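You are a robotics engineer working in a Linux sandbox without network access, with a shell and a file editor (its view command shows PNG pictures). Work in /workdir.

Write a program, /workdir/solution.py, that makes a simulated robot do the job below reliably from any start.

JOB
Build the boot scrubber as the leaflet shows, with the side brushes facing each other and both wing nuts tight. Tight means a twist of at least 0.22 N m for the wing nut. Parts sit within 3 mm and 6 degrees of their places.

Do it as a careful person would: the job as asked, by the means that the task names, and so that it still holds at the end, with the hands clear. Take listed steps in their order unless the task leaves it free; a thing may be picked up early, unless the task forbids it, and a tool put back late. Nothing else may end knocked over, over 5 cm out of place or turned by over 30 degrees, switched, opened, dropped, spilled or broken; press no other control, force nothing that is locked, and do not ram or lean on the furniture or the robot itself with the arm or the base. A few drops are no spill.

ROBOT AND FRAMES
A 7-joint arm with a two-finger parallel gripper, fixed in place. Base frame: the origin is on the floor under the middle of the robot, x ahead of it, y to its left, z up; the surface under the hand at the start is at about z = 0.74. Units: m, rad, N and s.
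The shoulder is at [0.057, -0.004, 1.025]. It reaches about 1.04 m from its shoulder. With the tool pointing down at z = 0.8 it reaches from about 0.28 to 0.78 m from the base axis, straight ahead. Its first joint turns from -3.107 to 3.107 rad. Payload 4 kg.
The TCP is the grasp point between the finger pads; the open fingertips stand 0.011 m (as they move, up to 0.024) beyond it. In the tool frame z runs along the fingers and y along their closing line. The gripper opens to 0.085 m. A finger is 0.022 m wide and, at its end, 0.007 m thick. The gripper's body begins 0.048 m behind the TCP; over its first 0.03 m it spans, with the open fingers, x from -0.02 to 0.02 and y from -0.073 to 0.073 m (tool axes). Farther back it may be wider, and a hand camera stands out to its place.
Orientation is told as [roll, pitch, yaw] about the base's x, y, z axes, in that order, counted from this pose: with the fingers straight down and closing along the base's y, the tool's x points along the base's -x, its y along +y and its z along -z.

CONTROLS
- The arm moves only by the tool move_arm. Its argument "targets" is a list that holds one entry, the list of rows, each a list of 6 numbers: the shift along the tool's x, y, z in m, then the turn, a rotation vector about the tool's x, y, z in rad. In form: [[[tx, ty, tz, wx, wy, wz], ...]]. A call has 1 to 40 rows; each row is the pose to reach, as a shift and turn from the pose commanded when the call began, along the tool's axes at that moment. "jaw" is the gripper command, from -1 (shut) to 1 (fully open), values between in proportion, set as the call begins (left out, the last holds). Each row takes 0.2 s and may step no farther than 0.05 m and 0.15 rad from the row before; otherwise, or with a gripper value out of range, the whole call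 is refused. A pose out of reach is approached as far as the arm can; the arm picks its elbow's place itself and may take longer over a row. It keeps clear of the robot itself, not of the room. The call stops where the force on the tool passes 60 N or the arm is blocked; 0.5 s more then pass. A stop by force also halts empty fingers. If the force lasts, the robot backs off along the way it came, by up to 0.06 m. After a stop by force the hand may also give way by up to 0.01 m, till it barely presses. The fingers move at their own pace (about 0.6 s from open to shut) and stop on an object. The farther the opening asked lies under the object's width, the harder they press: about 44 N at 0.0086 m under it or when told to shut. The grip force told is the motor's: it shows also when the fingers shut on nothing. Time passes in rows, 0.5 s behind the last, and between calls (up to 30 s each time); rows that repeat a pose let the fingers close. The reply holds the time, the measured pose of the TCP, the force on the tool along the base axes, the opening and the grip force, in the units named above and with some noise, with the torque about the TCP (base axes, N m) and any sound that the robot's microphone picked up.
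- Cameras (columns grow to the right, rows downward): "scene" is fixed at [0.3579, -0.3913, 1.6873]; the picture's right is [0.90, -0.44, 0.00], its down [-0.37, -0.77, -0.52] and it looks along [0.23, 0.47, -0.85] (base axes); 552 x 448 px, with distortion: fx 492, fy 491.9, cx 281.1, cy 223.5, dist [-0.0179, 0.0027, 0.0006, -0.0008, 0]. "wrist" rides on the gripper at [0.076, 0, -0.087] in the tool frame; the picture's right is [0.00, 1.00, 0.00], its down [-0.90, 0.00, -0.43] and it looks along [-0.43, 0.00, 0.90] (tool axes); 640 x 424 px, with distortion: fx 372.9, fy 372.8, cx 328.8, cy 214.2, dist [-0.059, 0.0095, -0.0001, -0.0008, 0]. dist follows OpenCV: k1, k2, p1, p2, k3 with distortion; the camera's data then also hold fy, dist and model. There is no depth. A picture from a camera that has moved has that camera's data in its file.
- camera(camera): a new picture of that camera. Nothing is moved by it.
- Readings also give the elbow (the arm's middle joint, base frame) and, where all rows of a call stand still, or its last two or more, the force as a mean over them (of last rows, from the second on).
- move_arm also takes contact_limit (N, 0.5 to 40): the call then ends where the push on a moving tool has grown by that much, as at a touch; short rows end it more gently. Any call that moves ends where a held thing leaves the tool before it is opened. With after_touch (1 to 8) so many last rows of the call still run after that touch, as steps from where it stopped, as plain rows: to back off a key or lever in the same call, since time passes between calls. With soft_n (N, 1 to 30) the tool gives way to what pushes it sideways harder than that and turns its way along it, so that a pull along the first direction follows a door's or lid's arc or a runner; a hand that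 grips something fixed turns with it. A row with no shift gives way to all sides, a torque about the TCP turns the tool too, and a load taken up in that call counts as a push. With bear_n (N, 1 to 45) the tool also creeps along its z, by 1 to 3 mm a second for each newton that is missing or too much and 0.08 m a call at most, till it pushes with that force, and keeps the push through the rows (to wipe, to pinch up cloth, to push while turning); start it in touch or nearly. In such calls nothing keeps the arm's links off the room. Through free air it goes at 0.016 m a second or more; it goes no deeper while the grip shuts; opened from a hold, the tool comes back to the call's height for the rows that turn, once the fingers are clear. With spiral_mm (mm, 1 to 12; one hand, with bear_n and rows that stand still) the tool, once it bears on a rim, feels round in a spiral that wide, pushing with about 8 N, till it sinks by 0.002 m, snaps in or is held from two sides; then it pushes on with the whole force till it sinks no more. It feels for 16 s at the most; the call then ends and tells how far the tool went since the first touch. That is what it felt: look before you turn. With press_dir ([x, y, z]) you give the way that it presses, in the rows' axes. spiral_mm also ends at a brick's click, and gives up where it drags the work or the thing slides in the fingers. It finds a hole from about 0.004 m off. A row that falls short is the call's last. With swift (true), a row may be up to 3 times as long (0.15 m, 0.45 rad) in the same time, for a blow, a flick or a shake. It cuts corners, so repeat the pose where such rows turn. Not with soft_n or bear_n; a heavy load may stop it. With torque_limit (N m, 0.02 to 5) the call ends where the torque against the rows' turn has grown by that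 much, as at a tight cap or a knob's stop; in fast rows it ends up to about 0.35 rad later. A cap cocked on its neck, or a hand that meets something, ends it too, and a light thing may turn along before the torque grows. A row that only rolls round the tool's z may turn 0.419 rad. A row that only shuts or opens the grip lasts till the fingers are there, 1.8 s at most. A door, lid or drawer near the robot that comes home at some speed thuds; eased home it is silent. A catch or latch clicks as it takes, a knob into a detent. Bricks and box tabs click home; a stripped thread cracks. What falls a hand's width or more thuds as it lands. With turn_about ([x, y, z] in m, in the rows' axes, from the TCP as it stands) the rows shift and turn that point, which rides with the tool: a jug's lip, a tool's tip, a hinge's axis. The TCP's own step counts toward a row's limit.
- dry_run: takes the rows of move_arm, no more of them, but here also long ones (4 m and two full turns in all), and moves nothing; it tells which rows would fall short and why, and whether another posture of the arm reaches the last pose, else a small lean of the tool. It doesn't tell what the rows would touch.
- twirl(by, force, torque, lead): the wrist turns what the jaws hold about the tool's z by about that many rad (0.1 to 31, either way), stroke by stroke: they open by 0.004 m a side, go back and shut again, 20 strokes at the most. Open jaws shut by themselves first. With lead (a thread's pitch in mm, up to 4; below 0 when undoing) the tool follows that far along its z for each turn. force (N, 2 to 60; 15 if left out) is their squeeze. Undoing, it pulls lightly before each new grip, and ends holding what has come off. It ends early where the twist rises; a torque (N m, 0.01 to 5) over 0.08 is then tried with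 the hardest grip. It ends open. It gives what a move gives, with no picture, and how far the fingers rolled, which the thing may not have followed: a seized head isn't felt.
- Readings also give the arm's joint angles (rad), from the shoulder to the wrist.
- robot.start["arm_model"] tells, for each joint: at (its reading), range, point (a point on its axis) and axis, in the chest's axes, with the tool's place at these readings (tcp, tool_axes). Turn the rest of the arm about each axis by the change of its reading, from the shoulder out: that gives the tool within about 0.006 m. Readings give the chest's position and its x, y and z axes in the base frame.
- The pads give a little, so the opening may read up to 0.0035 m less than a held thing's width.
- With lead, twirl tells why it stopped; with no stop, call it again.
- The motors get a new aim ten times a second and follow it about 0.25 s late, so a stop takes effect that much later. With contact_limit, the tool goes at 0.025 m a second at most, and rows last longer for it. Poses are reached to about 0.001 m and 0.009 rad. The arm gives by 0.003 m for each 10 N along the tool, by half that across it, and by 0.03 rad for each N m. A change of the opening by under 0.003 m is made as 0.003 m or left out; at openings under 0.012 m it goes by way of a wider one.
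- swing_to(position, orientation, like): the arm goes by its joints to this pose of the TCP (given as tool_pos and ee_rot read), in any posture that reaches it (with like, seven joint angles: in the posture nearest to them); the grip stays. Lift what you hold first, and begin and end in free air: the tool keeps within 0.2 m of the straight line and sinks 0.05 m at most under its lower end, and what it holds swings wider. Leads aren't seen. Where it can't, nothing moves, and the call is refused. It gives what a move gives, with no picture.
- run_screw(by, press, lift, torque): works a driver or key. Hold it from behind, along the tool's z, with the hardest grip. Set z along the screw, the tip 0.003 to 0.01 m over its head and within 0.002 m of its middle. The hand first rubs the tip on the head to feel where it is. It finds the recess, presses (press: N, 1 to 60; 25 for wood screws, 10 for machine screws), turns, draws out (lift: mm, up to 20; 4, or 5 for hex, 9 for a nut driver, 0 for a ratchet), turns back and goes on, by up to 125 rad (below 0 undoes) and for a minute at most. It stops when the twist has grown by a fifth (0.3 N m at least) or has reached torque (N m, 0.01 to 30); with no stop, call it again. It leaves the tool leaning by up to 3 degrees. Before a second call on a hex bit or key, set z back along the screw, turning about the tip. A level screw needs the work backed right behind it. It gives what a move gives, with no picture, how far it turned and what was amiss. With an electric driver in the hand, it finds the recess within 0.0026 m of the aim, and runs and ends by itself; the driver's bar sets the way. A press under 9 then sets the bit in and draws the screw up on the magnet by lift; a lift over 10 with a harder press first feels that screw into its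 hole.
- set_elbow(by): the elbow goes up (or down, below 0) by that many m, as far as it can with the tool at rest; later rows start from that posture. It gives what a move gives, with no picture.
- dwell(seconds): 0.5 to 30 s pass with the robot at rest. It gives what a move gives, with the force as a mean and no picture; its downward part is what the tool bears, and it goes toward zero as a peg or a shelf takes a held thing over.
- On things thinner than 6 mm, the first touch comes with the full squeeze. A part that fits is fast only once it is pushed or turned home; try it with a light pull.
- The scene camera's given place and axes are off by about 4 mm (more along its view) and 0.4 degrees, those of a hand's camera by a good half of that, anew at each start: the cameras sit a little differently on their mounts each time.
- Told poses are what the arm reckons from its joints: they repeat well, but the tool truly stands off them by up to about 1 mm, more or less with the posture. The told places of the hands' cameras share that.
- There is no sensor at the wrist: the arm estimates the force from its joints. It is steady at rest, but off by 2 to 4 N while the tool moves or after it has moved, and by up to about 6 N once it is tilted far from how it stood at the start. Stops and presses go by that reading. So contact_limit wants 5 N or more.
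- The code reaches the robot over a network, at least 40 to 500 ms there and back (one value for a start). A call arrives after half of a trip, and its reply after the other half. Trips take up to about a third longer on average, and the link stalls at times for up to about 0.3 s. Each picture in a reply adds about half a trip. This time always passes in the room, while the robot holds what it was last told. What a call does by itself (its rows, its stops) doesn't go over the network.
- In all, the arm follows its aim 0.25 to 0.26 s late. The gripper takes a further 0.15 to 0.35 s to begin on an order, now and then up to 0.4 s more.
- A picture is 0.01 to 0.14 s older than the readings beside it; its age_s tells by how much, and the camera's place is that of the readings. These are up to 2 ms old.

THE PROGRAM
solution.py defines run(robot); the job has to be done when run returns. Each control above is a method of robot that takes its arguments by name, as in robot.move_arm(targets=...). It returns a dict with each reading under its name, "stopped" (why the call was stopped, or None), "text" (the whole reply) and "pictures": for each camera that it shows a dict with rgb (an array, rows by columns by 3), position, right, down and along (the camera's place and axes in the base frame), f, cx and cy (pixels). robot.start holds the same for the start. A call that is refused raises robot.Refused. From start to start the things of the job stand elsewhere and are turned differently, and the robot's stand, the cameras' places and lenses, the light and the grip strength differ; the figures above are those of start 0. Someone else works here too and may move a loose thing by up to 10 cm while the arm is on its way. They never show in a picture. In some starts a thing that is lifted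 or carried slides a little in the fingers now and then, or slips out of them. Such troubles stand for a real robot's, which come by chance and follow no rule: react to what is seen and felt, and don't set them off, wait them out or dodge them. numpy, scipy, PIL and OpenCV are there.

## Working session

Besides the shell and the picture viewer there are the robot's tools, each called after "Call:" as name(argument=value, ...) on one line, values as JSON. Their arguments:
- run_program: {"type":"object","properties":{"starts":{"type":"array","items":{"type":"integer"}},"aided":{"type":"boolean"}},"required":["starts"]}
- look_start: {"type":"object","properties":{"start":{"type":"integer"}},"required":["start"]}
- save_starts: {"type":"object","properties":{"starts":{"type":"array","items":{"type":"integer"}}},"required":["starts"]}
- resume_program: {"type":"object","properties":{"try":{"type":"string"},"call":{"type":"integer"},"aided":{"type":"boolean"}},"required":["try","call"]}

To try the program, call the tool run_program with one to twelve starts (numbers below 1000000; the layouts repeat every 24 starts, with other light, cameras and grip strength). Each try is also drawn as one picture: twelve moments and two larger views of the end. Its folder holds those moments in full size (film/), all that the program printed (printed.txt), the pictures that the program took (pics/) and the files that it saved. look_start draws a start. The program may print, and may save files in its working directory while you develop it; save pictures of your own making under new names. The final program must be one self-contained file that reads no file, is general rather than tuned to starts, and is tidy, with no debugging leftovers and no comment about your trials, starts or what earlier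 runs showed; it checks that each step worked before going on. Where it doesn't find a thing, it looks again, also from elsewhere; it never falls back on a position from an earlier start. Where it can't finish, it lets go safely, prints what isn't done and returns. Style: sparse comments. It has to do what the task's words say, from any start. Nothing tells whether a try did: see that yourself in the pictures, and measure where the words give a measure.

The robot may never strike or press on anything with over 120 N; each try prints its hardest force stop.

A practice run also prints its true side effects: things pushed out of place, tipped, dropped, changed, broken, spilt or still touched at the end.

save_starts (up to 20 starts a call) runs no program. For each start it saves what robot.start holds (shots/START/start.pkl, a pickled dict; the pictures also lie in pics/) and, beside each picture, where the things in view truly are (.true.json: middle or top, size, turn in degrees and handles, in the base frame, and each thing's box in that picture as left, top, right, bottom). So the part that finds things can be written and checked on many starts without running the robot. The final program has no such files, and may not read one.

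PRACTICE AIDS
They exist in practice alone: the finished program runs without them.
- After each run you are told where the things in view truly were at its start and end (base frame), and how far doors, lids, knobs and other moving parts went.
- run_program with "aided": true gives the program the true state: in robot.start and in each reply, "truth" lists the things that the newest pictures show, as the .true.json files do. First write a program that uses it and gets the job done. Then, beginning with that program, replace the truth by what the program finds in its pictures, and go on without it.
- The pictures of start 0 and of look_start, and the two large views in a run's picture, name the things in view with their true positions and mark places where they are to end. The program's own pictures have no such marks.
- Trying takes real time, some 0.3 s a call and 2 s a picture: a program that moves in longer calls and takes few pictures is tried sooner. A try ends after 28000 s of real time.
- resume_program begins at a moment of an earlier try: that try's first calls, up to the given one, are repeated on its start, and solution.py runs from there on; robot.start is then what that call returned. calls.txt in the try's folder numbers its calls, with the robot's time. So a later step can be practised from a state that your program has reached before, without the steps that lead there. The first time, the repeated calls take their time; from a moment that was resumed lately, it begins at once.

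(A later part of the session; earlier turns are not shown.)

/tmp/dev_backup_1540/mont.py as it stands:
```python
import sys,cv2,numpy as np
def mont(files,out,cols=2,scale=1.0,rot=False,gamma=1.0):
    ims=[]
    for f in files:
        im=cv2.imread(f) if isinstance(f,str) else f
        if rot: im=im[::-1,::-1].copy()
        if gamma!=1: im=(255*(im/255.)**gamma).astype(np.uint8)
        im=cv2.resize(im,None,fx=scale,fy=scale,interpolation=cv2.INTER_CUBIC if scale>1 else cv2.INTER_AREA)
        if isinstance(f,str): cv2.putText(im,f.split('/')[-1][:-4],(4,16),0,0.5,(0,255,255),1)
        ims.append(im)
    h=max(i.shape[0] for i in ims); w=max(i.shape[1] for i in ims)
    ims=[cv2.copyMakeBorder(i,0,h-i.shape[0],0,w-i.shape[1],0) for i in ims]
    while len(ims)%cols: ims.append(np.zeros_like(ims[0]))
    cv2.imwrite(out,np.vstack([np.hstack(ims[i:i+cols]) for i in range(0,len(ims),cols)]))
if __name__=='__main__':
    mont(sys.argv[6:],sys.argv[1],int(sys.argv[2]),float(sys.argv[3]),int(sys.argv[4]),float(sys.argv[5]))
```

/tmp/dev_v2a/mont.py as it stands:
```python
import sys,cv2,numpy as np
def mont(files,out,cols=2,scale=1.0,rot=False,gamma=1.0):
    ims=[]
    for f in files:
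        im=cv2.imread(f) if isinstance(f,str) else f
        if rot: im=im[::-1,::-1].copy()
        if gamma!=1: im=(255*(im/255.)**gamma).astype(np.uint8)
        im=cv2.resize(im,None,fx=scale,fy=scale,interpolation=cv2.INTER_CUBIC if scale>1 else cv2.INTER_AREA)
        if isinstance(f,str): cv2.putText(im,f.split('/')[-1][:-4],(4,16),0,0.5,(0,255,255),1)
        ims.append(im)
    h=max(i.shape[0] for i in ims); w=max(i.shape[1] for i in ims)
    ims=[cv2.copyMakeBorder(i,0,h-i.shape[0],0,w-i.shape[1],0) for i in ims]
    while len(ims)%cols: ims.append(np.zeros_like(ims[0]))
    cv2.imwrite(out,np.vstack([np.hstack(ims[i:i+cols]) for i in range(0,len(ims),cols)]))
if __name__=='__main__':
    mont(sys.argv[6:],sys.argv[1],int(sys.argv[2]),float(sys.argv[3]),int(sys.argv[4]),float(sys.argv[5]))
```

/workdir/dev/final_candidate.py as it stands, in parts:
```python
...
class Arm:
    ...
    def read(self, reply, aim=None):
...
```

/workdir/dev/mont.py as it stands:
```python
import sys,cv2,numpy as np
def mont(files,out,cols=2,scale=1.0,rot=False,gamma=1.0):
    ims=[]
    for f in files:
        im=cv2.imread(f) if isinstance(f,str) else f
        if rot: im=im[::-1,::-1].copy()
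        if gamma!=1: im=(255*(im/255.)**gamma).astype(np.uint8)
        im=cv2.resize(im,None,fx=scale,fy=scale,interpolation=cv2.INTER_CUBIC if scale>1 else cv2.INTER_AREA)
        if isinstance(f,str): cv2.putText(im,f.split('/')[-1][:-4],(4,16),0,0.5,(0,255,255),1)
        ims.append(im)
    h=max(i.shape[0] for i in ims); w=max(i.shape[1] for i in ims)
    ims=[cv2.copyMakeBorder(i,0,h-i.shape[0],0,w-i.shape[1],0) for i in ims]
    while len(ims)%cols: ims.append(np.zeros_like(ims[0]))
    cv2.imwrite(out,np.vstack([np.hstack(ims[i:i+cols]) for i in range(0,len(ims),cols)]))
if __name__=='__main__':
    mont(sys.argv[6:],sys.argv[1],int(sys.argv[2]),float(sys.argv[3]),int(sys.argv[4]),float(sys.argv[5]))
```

Call:
run_program(starts=[1020,1021,1022,1023,1024,1025,1026,1027,1028,1029,1030,1031])

```text
start 1020: the program ran to its end; ended at 593 s after 266 calls; force stops 0; side effects: none; picture: runs/029_start1020/film.png
truly, at the start (base frame, m): scrubber base middle [0.61, 0.1, 0.795], turned -90.0 degrees; sole brush middle [0.792, 0.383, 0.759], turned -42.0 degrees; riser sleeve middle [0.4, 0.205, 0.76], turned -53.0 degrees; side brush middle [0.567, 0.334, 0.762], turned 54.0 degrees; sole brush middle [0.716, -0.223, 0.759], turned -3.0 degrees; riser sleeve middle [0.543, -0.071, 0.76], turned 45.0 degrees; side brush middle [0.461, -0.305, 0.762], turned 0.0 degrees; wing nut middle [0.479, 0.031, 0.751], turned 102.0 degrees; wing nut middle [0.476, -0.119, 0.751], turned 148.0 degrees
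truly, at the end (base frame, m): scrubber base middle [0.61, 0.1, 0.795], turned -90.0 degrees; sole brush middle [0.57, 0.101, 0.771], turned 90.0 degrees; side brush middle [0.611, 0.181, 0.814], turned 90.0 degrees; sole brush middle [0.649, 0.1, 0.771], turned 90.0 degrees; side brush middle [0.61, 0.02, 0.814], turned -90.0 degrees; wing nut middle [0.61, 0.008, 0.848], turned -148.0 degrees; wing nut middle [0.61, 0.192, 0.848], turned -124.0 degrees; leaflet middle [0.875, 0.079, 0.873], turned -101.0 degrees
The boot scrubber is built and both wing nuts are tight.

start 1021: the program ran to its end; ended at 776 s after 313 calls; force stops 0; side effects: none; picture: runs/029_start1021/film.png
truly, at the start (base frame, m): scrubber base middle [0.561, -0.165, 0.795], turned 99.0 degrees; sole brush middle [0.803, 0.466, 0.759], turned 167.0 degrees; riser sleeve middle [0.628, 0.101, 0.76], turned 72.0 degrees; side brush middle [0.574, 0.56, 0.762], turned -113.0 degrees; sole brush middle [0.533, 0.087, 0.759], turned 137.0 degrees; riser sleeve middle [0.726, 0.255, 0.76], turned -66.0 degrees; side brush middle [0.75, 0.043, 0.762], turned 123.0 degrees; wing nut middle [0.52, 0.367, 0.751], turned -74.0 degrees; wing nut middle [0.747, -0.119, 0.751], turned -56.0 degrees
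truly, at the end (base frame, m): scrubber base middle [0.561, -0.165, 0.795], turned 99.0 degrees; sole brush middle [0.601, -0.158, 0.771], turned 99.0 degrees; side brush middle [0.574, -0.243, 0.814], turned -81.0 degrees; sole brush middle [0.521, -0.172, 0.771], turned 100.0 degrees; side brush middle [0.548, -0.085, 0.814], turned 99.0 degrees; wing nut middle [0.576, -0.256, 0.848], turned -180.0 degrees; wing nut middle [0.546, -0.074, 0.848], turned 16.0 degrees
The boot scrubber is built and both wing nuts are tight.

start 1022: the program ran to its end; ended at 669 s after 299 calls; force stops 0; side effects: none; picture: runs/029_start1022/film.png
truly, at the start (base frame, m): scrubber base middle [0.557, 0.09, 0.795], turned 19.0 degrees; sole brush middle [0.878, 0.365, 0.759], turned -173.0 degrees; riser sleeve middle [0.726, 0.011, 0.76], turned -37.0 degrees; side brush middle [0.532, 0.327, 0.762], turned 152.0 degrees; sole brush middle [0.782, 0.167, 0.759], turned -78.0 degrees; riser sleeve middle [0.644, -0.143, 0.76], turned -149.0 degrees; side brush middle [0.7, -0.302, 0.762], turned -166.0 degrees; wing nut middle [0.709, 0.316, 0.751], turned 1.0 degrees; wing nut middle [0.735, -0.065, 0.751], turned 74.0 degrees
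truly, at the end (base frame, m): scrubber base middle [0.557, 0.09, 0.795], turned 19.0 degrees; sole brush middle [0.57, 0.052, 0.771], turned -161.0 degrees; side brush middle [0.633, 0.116, 0.814], turned 18.0 degrees; sole brush middle [0.544, 0.127, 0.771], turned 19.0 degrees; side brush middle [0.481, 0.064, 0.814], turned -162.0 degrees; wing nut middle [0.47, 0.06, 0.848], turned 28.0 degrees; wing nut middle [0.644, 0.119, 0.848], turned 30.0 degrees
The boot scrubber is built and both wing nuts are tight.

start 1023: the program ran to its end; ended at 753 s after 330 calls; force stops 0; side effects: none; picture: runs/029_start1023/film.png
truly, at the start (base frame, m): scrubber base middle [0.704, 0.16, 0.795], turned 3.0 degrees; sole brush middle [0.791, 0.394, 0.759], turned 48.0 degrees; riser sleeve middle [0.628, 0.356, 0.76], turned 49.0 degrees; side brush middle [0.784, 0.534, 0.762], turned 101.0 degrees; sole brush middle [0.584, -0.008, 0.759], turned 9.0 degrees; riser sleeve middle [0.6, -0.129, 0.76], turned -176.0 degrees; side brush middle [0.66, -0.236, 0.762], turned -153.0 degrees; wing nut middle [0.53, 0.122, 0.751], turned -24.0 degrees; wing nut middle [0.708, -0.003, 0.751], turned 99.0 degrees
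truly, at the end (base frame, m): scrubber base middle [0.63, 0.149, 0.795], turned -1.0 degrees; sole brush middle [0.631, 0.189, 0.771], turned 179.0 degrees; side brush middle [0.55, 0.151, 0.814], turned 179.0 degrees; sole brush middle [0.629, 0.109, 0.771], turned -1.0 degrees; side brush middle [0.71, 0.146, 0.814], turned -2.0 degrees; wing nut middle [0.538, 0.151, 0.848], turned 45.0 degrees; wing nut middle [0.722, 0.147, 0.848], turned -145.0 degrees; leaflet middle [0.969, 0.115, 0.873], turned -89.0 degrees
The boot scrubber is built and both wing nuts are tight.

start 1024: the program ran to its end; ended at 640 s after 285 calls; force stops 0; side effects: none; picture: runs/029_start1024/film.png
truly, at the start (base frame, m): scrubber base middle [0.685, 0.059, 0.795], turned 75.0 degrees; sole brush middle [0.437, 0.118, 0.759], turned 64.0 degrees; riser sleeve middle [0.609, 0.417, 0.76], turned 107.0 degrees; side brush middle [0.611, 0.283, 0.762], turned 10.0 degrees; sole brush middle [0.546, -0.185, 0.759], turned -163.0 degrees; riser sleeve middle [0.654, -0.199, 0.76], turned 60.0 degrees; side brush middle [0.67, -0.315, 0.762], turned 46.0 degrees; wing nut middle [0.72, 0.27, 0.751], turned 54.0 degrees; wing nut middle [0.535, -0.105, 0.751], turned -92.0 degrees
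truly, at the end (base frame, m): scrubber base middle [0.685, 0.059, 0.795], turned 74.0 degrees; sole brush middle [0.647, 0.07, 0.771], turned 74.0 degrees; riser sleeve middle [0.71, 0.148, 0.772], turned -33.0 degrees; side brush middle [0.665, -0.018, 0.814], turned -106.0 degrees; sole brush middle [0.724, 0.049, 0.771], turned -106.0 degrees; side brush middle [0.707, 0.136, 0.814], turned 74.0 degrees; wing nut middle [0.71, 0.148, 0.848], turned 38.0 degrees; wing nut middle [0.661, -0.03, 0.848], turned 26.0 degrees; leaflet middle [0.938, 0.109, 0.873], turned -97.0 degrees
The boot scrubber is built and both wing nuts are tight.

start 1025: the program ran to its end; ended at 815 s after 377 calls; force stops 0; side effects: none; picture: runs/029_start1025/film.png
truly, at the start (base frame, m): scrubber base middle [0.536, 0.046, 0.795], turned -168.0 degrees; sole brush middle [0.7, 0.312, 0.759], turned 60.0 degrees; riser sleeve middle [0.522, 0.216, 0.76], turned -81.0 degrees; side brush middle [0.434, 0.248, 0.762], turned 155.0 degrees; sole brush middle [0.538, -0.377, 0.759], turned -17.0 degrees; riser sleeve middle [0.74, 0.043, 0.76], turned -10.0 degrees; side brush middle [0.662, -0.134, 0.762], turned 146.0 degrees; wing nut middle [0.638, 0.501, 0.751], turned 56.0 degrees; wing nut middle [0.799, -0.236, 0.751], turned -90.0 degrees
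truly, at the end (base frame, m): scrubber base middle [0.536, 0.046, 0.795], turned -168.0 degrees; sole brush middle [0.528, 0.085, 0.771], turned 12.0 degrees; side brush middle [0.457, 0.029, 0.814], turned -168.0 degrees; sole brush middle [0.545, 0.006, 0.771], turned 12.0 degrees; side brush middle [0.614, 0.063, 0.814], turned 12.0 degrees; wing nut middle [0.626, 0.065, 0.848], turned 37.0 degrees; wing nut middle [0.446, 0.026, 0.848], turned 35.0 degrees; leaflet middle [0.874, 0.05, 0.873], turned -92.0 degrees
The boot scrubber is built and both wing nuts are tight.

start 1026: the program ran to its end; ended at 787 s after 365 calls; force stops 0; side effects: none; picture: runs/029_start1026/film.png
truly, at the start (base frame, m): scrubber base middle [0.544, 0.113, 0.795], turned -24.0 degrees; sole brush middle [0.723, 0.358, 0.759], turned -126.0 degrees; riser sleeve middle [0.423, 0.297, 0.76], turned -71.0 degrees; side brush middle [0.512, 0.54, 0.762], turned -118.0 degrees; sole brush middle [0.622, -0.115, 0.759], turned -91.0 degrees; riser sleeve middle [0.604, 0.295, 0.76], turned 122.0 degrees; side brush middle [0.505, -0.077, 0.762], turned 85.0 degrees; wing nut middle [0.623, 0.477, 0.751], turned -105.0 degrees; wing nut middle [0.504, -0.259, 0.751], turned -94.0 degrees
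truly, at the end (base frame, m): scrubber base middle [0.544, 0.113, 0.795], turned -24.0 degrees; sole brush middle [0.561, 0.15, 0.771], turned 156.0 degrees; side brush middle [0.618, 0.08, 0.814], turned -24.0 degrees; sole brush middle [0.528, 0.077, 0.771], turned -24.0 degrees; side brush middle [0.471, 0.146, 0.814], turned 156.0 degrees; wing nut middle [0.46, 0.151, 0.848], turned -120.0 degrees; wing nut middle [0.628, 0.076, 0.848], turned 47.0 degrees; leaflet middle [0.885, 0.163, 0.873], turned -90.0 degrees
The boot scrubber is built and both wing nuts are tight.

start 1027: the program ran to its end; ended at 763 s after 325 calls; force stops 0; side effects: none; picture: runs/029_start1027/film.png
truly, at the start (base frame, m): scrubber base middle [0.533, -0.039, 0.795], turned -179.0 degrees; sole brush middle [0.764, 0.33, 0.759], turned 166.0 degrees; riser sleeve middle [0.617, 0.185, 0.76], turned 84.0 degrees; side brush middle [0.568, 0.406, 0.762], turned 88.0 degrees; sole brush middle [0.743, 0.009, 0.759], turned -120.0 degrees; riser sleeve middle [0.738, 0.099, 0.76], turned 178.0 degrees; side brush middle [0.743, -0.143, 0.762], turned -90.0 degrees; wing nut middle [0.533, 0.251, 0.751], turned -105.0 degrees; wing nut middle [0.69, 0.154, 0.751], turned 33.0 degrees
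truly, at the end (base frame, m): scrubber base middle [0.533, -0.039, 0.795], turned -179.0 degrees; sole brush middle [0.535, -0.079, 0.771], turned -178.0 degrees; side brush middle [0.453, -0.041, 0.814], turned -179.0 degrees; sole brush middle [0.533, 0.001, 0.771], turned -179.0 degrees; side brush middle [0.613, -0.038, 0.814], turned 1.0 degrees; wing nut middle [0.625, -0.037, 0.848], turned -167.0 degrees; wing nut middle [0.441, -0.041, 0.848], turned 13.0 degrees
The boot scrubber is built and both wing nuts are tight.

start 1028: the program ran to its end; ended at 739 s after 324 calls; force stops 0; side effects: none; picture: runs/029_start1028/film.png
truly, at the start (base frame, m): scrubber base middle [0.61, 0.318, 0.795], turned 98.0 degrees; sole brush middle [0.761, 0.68, 0.759], turned -167.0 degrees; riser sleeve middle [0.451, 0.517, 0.76], turned 121.0 degrees; side brush middle [0.375, 0.698, 0.762], turned -39.0 degrees; sole brush middle [0.755, 0.05, 0.759], turned 124.0 degrees; riser sleeve middle [0.409, 0.471, 0.76], turned 178.0 degrees; side brush middle [0.432, 0.116, 0.762], turned -149.0 degrees; wing nut middle [0.536, 0.594, 0.751], turned 157.0 degrees; wing nut middle [0.485, 0.28, 0.751], turned 82.0 degrees
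truly, at the end (base frame, m): scrubber base middle [0.61, 0.318, 0.795], turned 98.0 degrees; sole brush middle [0.57, 0.313, 0.771], turned -82.0 degrees; riser sleeve middle [0.623, 0.227, 0.772], turned 171.0 degrees; side brush middle [0.599, 0.398, 0.814], turned 98.0 degrees; sole brush middle [0.65, 0.324, 0.771], turned -82.0 degrees; side brush middle [0.621, 0.239, 0.814], turned -82.0 degrees; wing nut middle [0.597, 0.409, 0.848], turned -123.0 degrees; wing nut middle [0.623, 0.227, 0.848], turned 48.0 degrees; leaflet middle [0.879, 0.405, 0.873], turned -89.0 degrees
The boot scrubber is built and both wing nuts are tight.

start 1029: the program ran to its end; ended at 750 s after 330 calls; force stops 0; side effects: none; picture: runs/029_start1029/film.png
truly, at the start (base frame, m): scrubber base middle [0.749, 0.101, 0.795], turned 77.0 degrees; sole brush middle [0.894, 0.434, 0.759], turned -27.0 degrees; riser sleeve middle [0.552, 0.06, 0.76], turned -74.0 degrees; side brush middle [0.623, 0.421, 0.762], turned 156.0 degrees; sole brush middle [0.72, -0.261, 0.759], turned 131.0 degrees; riser sleeve middle [0.674, 0.281, 0.76], turned -106.0 degrees; side brush middle [0.492, -0.079, 0.762], turned 163.0 degrees; wing nut middle [0.699, 0.361, 0.751], turned 90.0 degrees; wing nut middle [0.773, -0.134, 0.751], turned -37.0 degrees
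truly, at the end (base frame, m): scrubber base middle [0.714, 0.094, 0.795], turned 93.0 degrees; sole brush middle [0.755, 0.096, 0.771], turned 93.0 degrees; side brush middle [0.711, 0.174, 0.814], turned 92.0 degrees; sole brush middle [0.674, 0.093, 0.771], turned -87.0 degrees; side brush middle [0.718, 0.013, 0.814], turned -87.0 degrees; wing nut middle [0.71, 0.186, 0.848], turned 20.0 degrees; wing nut middle [0.718, 0.002, 0.848], turned 36.0 degrees; leaflet middle [1.011, 0.036, 0.873], turned -89.0 degrees
The boot scrubber is built and both wing nuts are tight.

start 1030: the program ran to its end; ended at 650 s after 307 calls; force stops 0; side effects: none; picture: runs/029_start1030/film.png
truly, at the start (base frame, m): scrubber base middle [0.636, 0.113, 0.795], turned 28.0 degrees; sole brush middle [0.57, 0.343, 0.759], turned -44.0 degrees; riser sleeve middle [0.804, 0.296, 0.76], turned -5.0 degrees; side brush middle [0.628, 0.535, 0.762], turned -12.0 degrees; sole brush middle [0.76, -0.096, 0.759], turned 48.0 degrees; riser sleeve middle [0.626, -0.251, 0.76], turned -28.0 degrees; side brush middle [0.621, -0.094, 0.762], turned 63.0 degrees; wing nut middle [0.517, 0.458, 0.751], turned -32.0 degrees; wing nut middle [0.506, -0.098, 0.751], turned 45.0 degrees
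truly, at the end (base frame, m): scrubber base middle [0.636, 0.113, 0.795], turned 28.0 degrees; sole brush middle [0.618, 0.148, 0.771], turned 29.0 degrees; side brush middle [0.707, 0.151, 0.814], turned 28.0 degrees; sole brush middle [0.656, 0.078, 0.771], turned 28.0 degrees; side brush middle [0.566, 0.075, 0.814], turned -152.0 degrees; wing nut middle [0.717, 0.157, 0.848], turned 46.0 degrees; wing nut middle [0.555, 0.07, 0.848], turned 39.0 degrees; leaflet middle [0.94, 0.035, 0.873], turned -91.0 degrees
The boot scrubber is built and both wing nuts are tight.

start 1031: the program ran to its end; ended at 759 s after 319 calls; force stops 0; side effects: none; picture: runs/029_start1031/film.png
truly, at the start (base frame, m): scrubber base middle [0.626, 0.057, 0.795], turned 83.0 degrees; sole brush middle [0.497, 0.304, 0.759], turned 42.0 degrees; riser sleeve middle [0.618, 0.272, 0.76], turned 110.0 degrees; side brush middle [0.592, 0.499, 0.762], turned -168.0 degrees; sole brush middle [0.61, -0.169, 0.759], turned 62.0 degrees; riser sleeve middle [0.824, -0.161, 0.76], turned -9.0 degrees; side brush middle [0.416, 0.089, 0.762], turned -166.0 degrees; wing nut middle [0.745, 0.263, 0.751], turned -89.0 degrees; wing nut middle [0.463, 0.205, 0.751], turned -68.0 degrees
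truly, at the end (base frame, m): scrubber base middle [0.627, 0.057, 0.795], turned 83.0 degrees; sole brush middle [0.587, 0.062, 0.771], turned 83.0 degrees; riser sleeve middle [0.639, 0.148, 0.772], turned -13.0 degrees; side brush middle [0.637, 0.137, 0.814], turned 82.0 degrees; sole brush middle [0.667, 0.053, 0.771], turned 83.0 degrees; side brush middle [0.617, -0.022, 0.814], turned -97.0 degrees; wing nut middle [0.615, -0.034, 0.848], turned -153.0 degrees; wing nut middle [0.638, 0.148, 0.848], turned -140.0 degrees; leaflet middle [0.948, 0.222, 0.873], turned -93.0 degrees
The boot scrubber is built and both wing nuts are tight.
```

```bash
cd /workdir; md5sum solution.py runs/028_start1008/solution.py runs/029_start1031/solution.py; ls runs/029_start1025; cat runs/029_start1025/printed.txt | head; wc runs/029_start1025/calls.txt; sed -n '20,34p' runs/029_start1025/calls.txt | cut -c1-260; cut -c1-400 runs/02[89]_*/calls.txt | sed -E 's/[-0-9.]+/N/g' | sort | uniq -c | sort -rn | head -30 | cut -c1-260
```

```text
b2b47f4811140d578a3f9627ed7afcca  solution.py
b2b47f4811140d578a3f9627ed7afcca  runs/028_start1008/solution.py
b2b47f4811140d578a3f9627ed7afcca  runs/029_start1031/solution.py
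calls.txt
film
film.png
pics
printed.txt
solution.py
The boot scrubber is built and both wing nuts are tight.
 377 1508 7574 runs/029_start1025/calls.txt
20 38.9 s move_arm
21 41.4 s set_elbow
22 41.5 s camera
23 49.5 s move_arm
24 49.6 s camera
25 54.3 s move_arm
26 54.6 s camera
27 60.2 s move_arm
28 60.3 s camera
29 65.9 s move_arm
30 66.0 s camera
31 74.4 s move_arm
32 74.5 s camera
33 76.1 s move_arm
34 80.3 s move_arm
   5804 N N s move_arm
   1258 N N s camera
    265 N N s dwell
     35 N N s set_elbow
      2 N N s swing_to
```

```bash
cd /workdir/dev; python3 - <<'E'
import glob,cv2,numpy as np
from mont import mont
ims=[]
for r in sorted(glob.glob('/workdir/runs/02[89]_start*'),key=lambda s:s[-4:]):
    f=sorted(glob.glob(r+'/pics/*wrist.png'))[-1]
    im=cv2.imread(f); im=(255*(im/255.)**0.7).astype(np.uint8)[:, 60:580]; cv2.putText(im,r[-4:],(8,34),0,1.1,(0,0,255),2); ims.append(im)
mont(ims,'/workdir/v/final.png',6,0.48)
E
```

```text
(no output)
```

View /workdir/v/final.png

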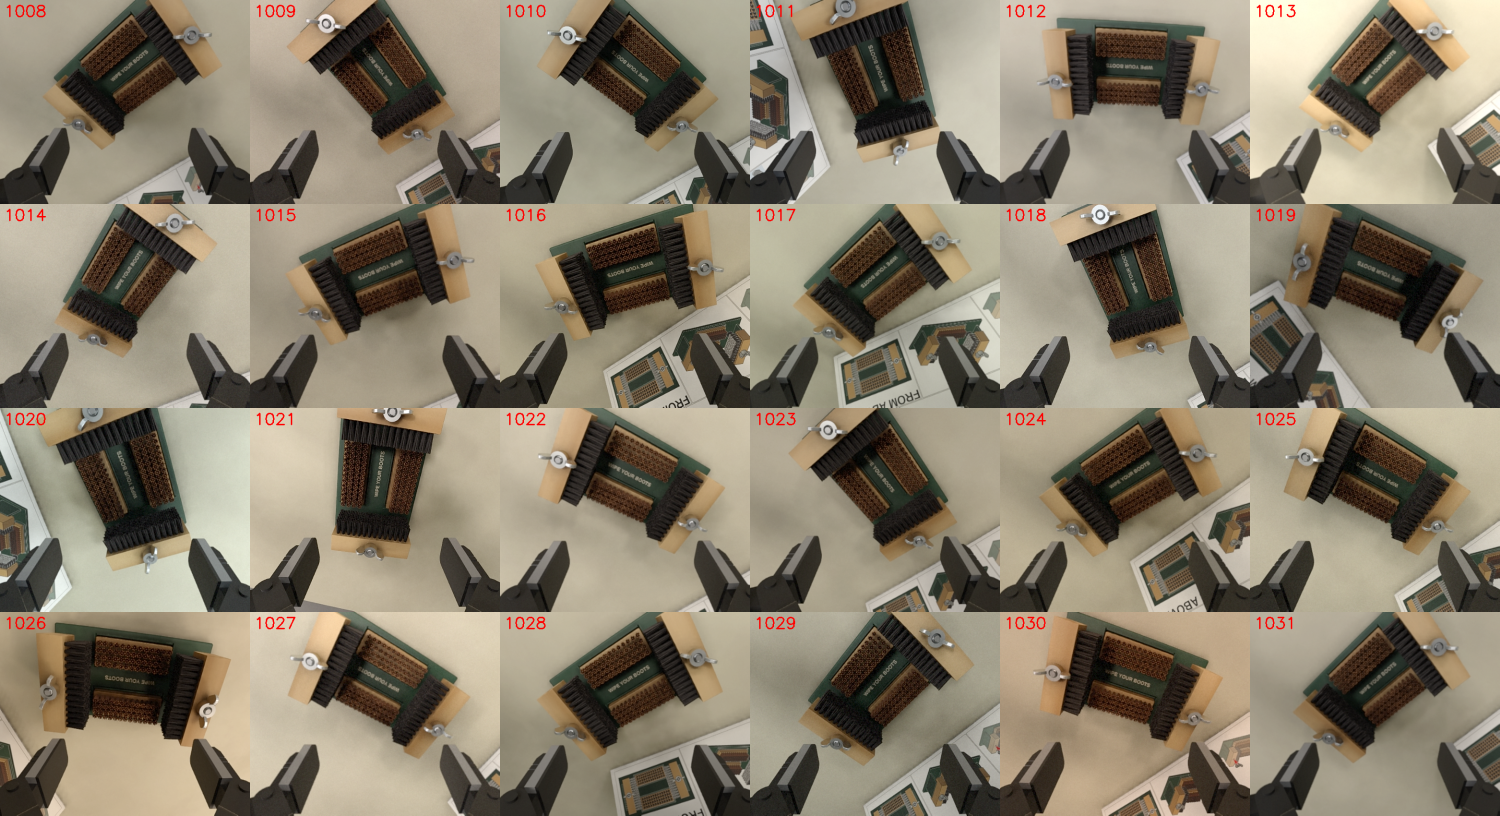

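```bash
cd /workdir && md5sum solution.py dev/final_candidate.py && python3 -c "import ast;ast.parse(open('solution.py').read());print('parses')" && wc -l solution.py && grep -nE "open\(|pickle|truth|imwrite|np\.load|np\.save" solution.py; grep -nE "print\(" solution.py
```

```text
b2b47f4811140d578a3f9627ed7afcca  solution.py
b2b47f4811140d578a3f9627ed7afcca  dev/final_candidate.py
parses
1768 solution.py
1763:        print("The boot scrubber is built and both wing nuts are tight.")
1766:        print(f"Not done, as {why}.", f"Still to be fitted: {missing}." if missing else "The last check is missing.")
```

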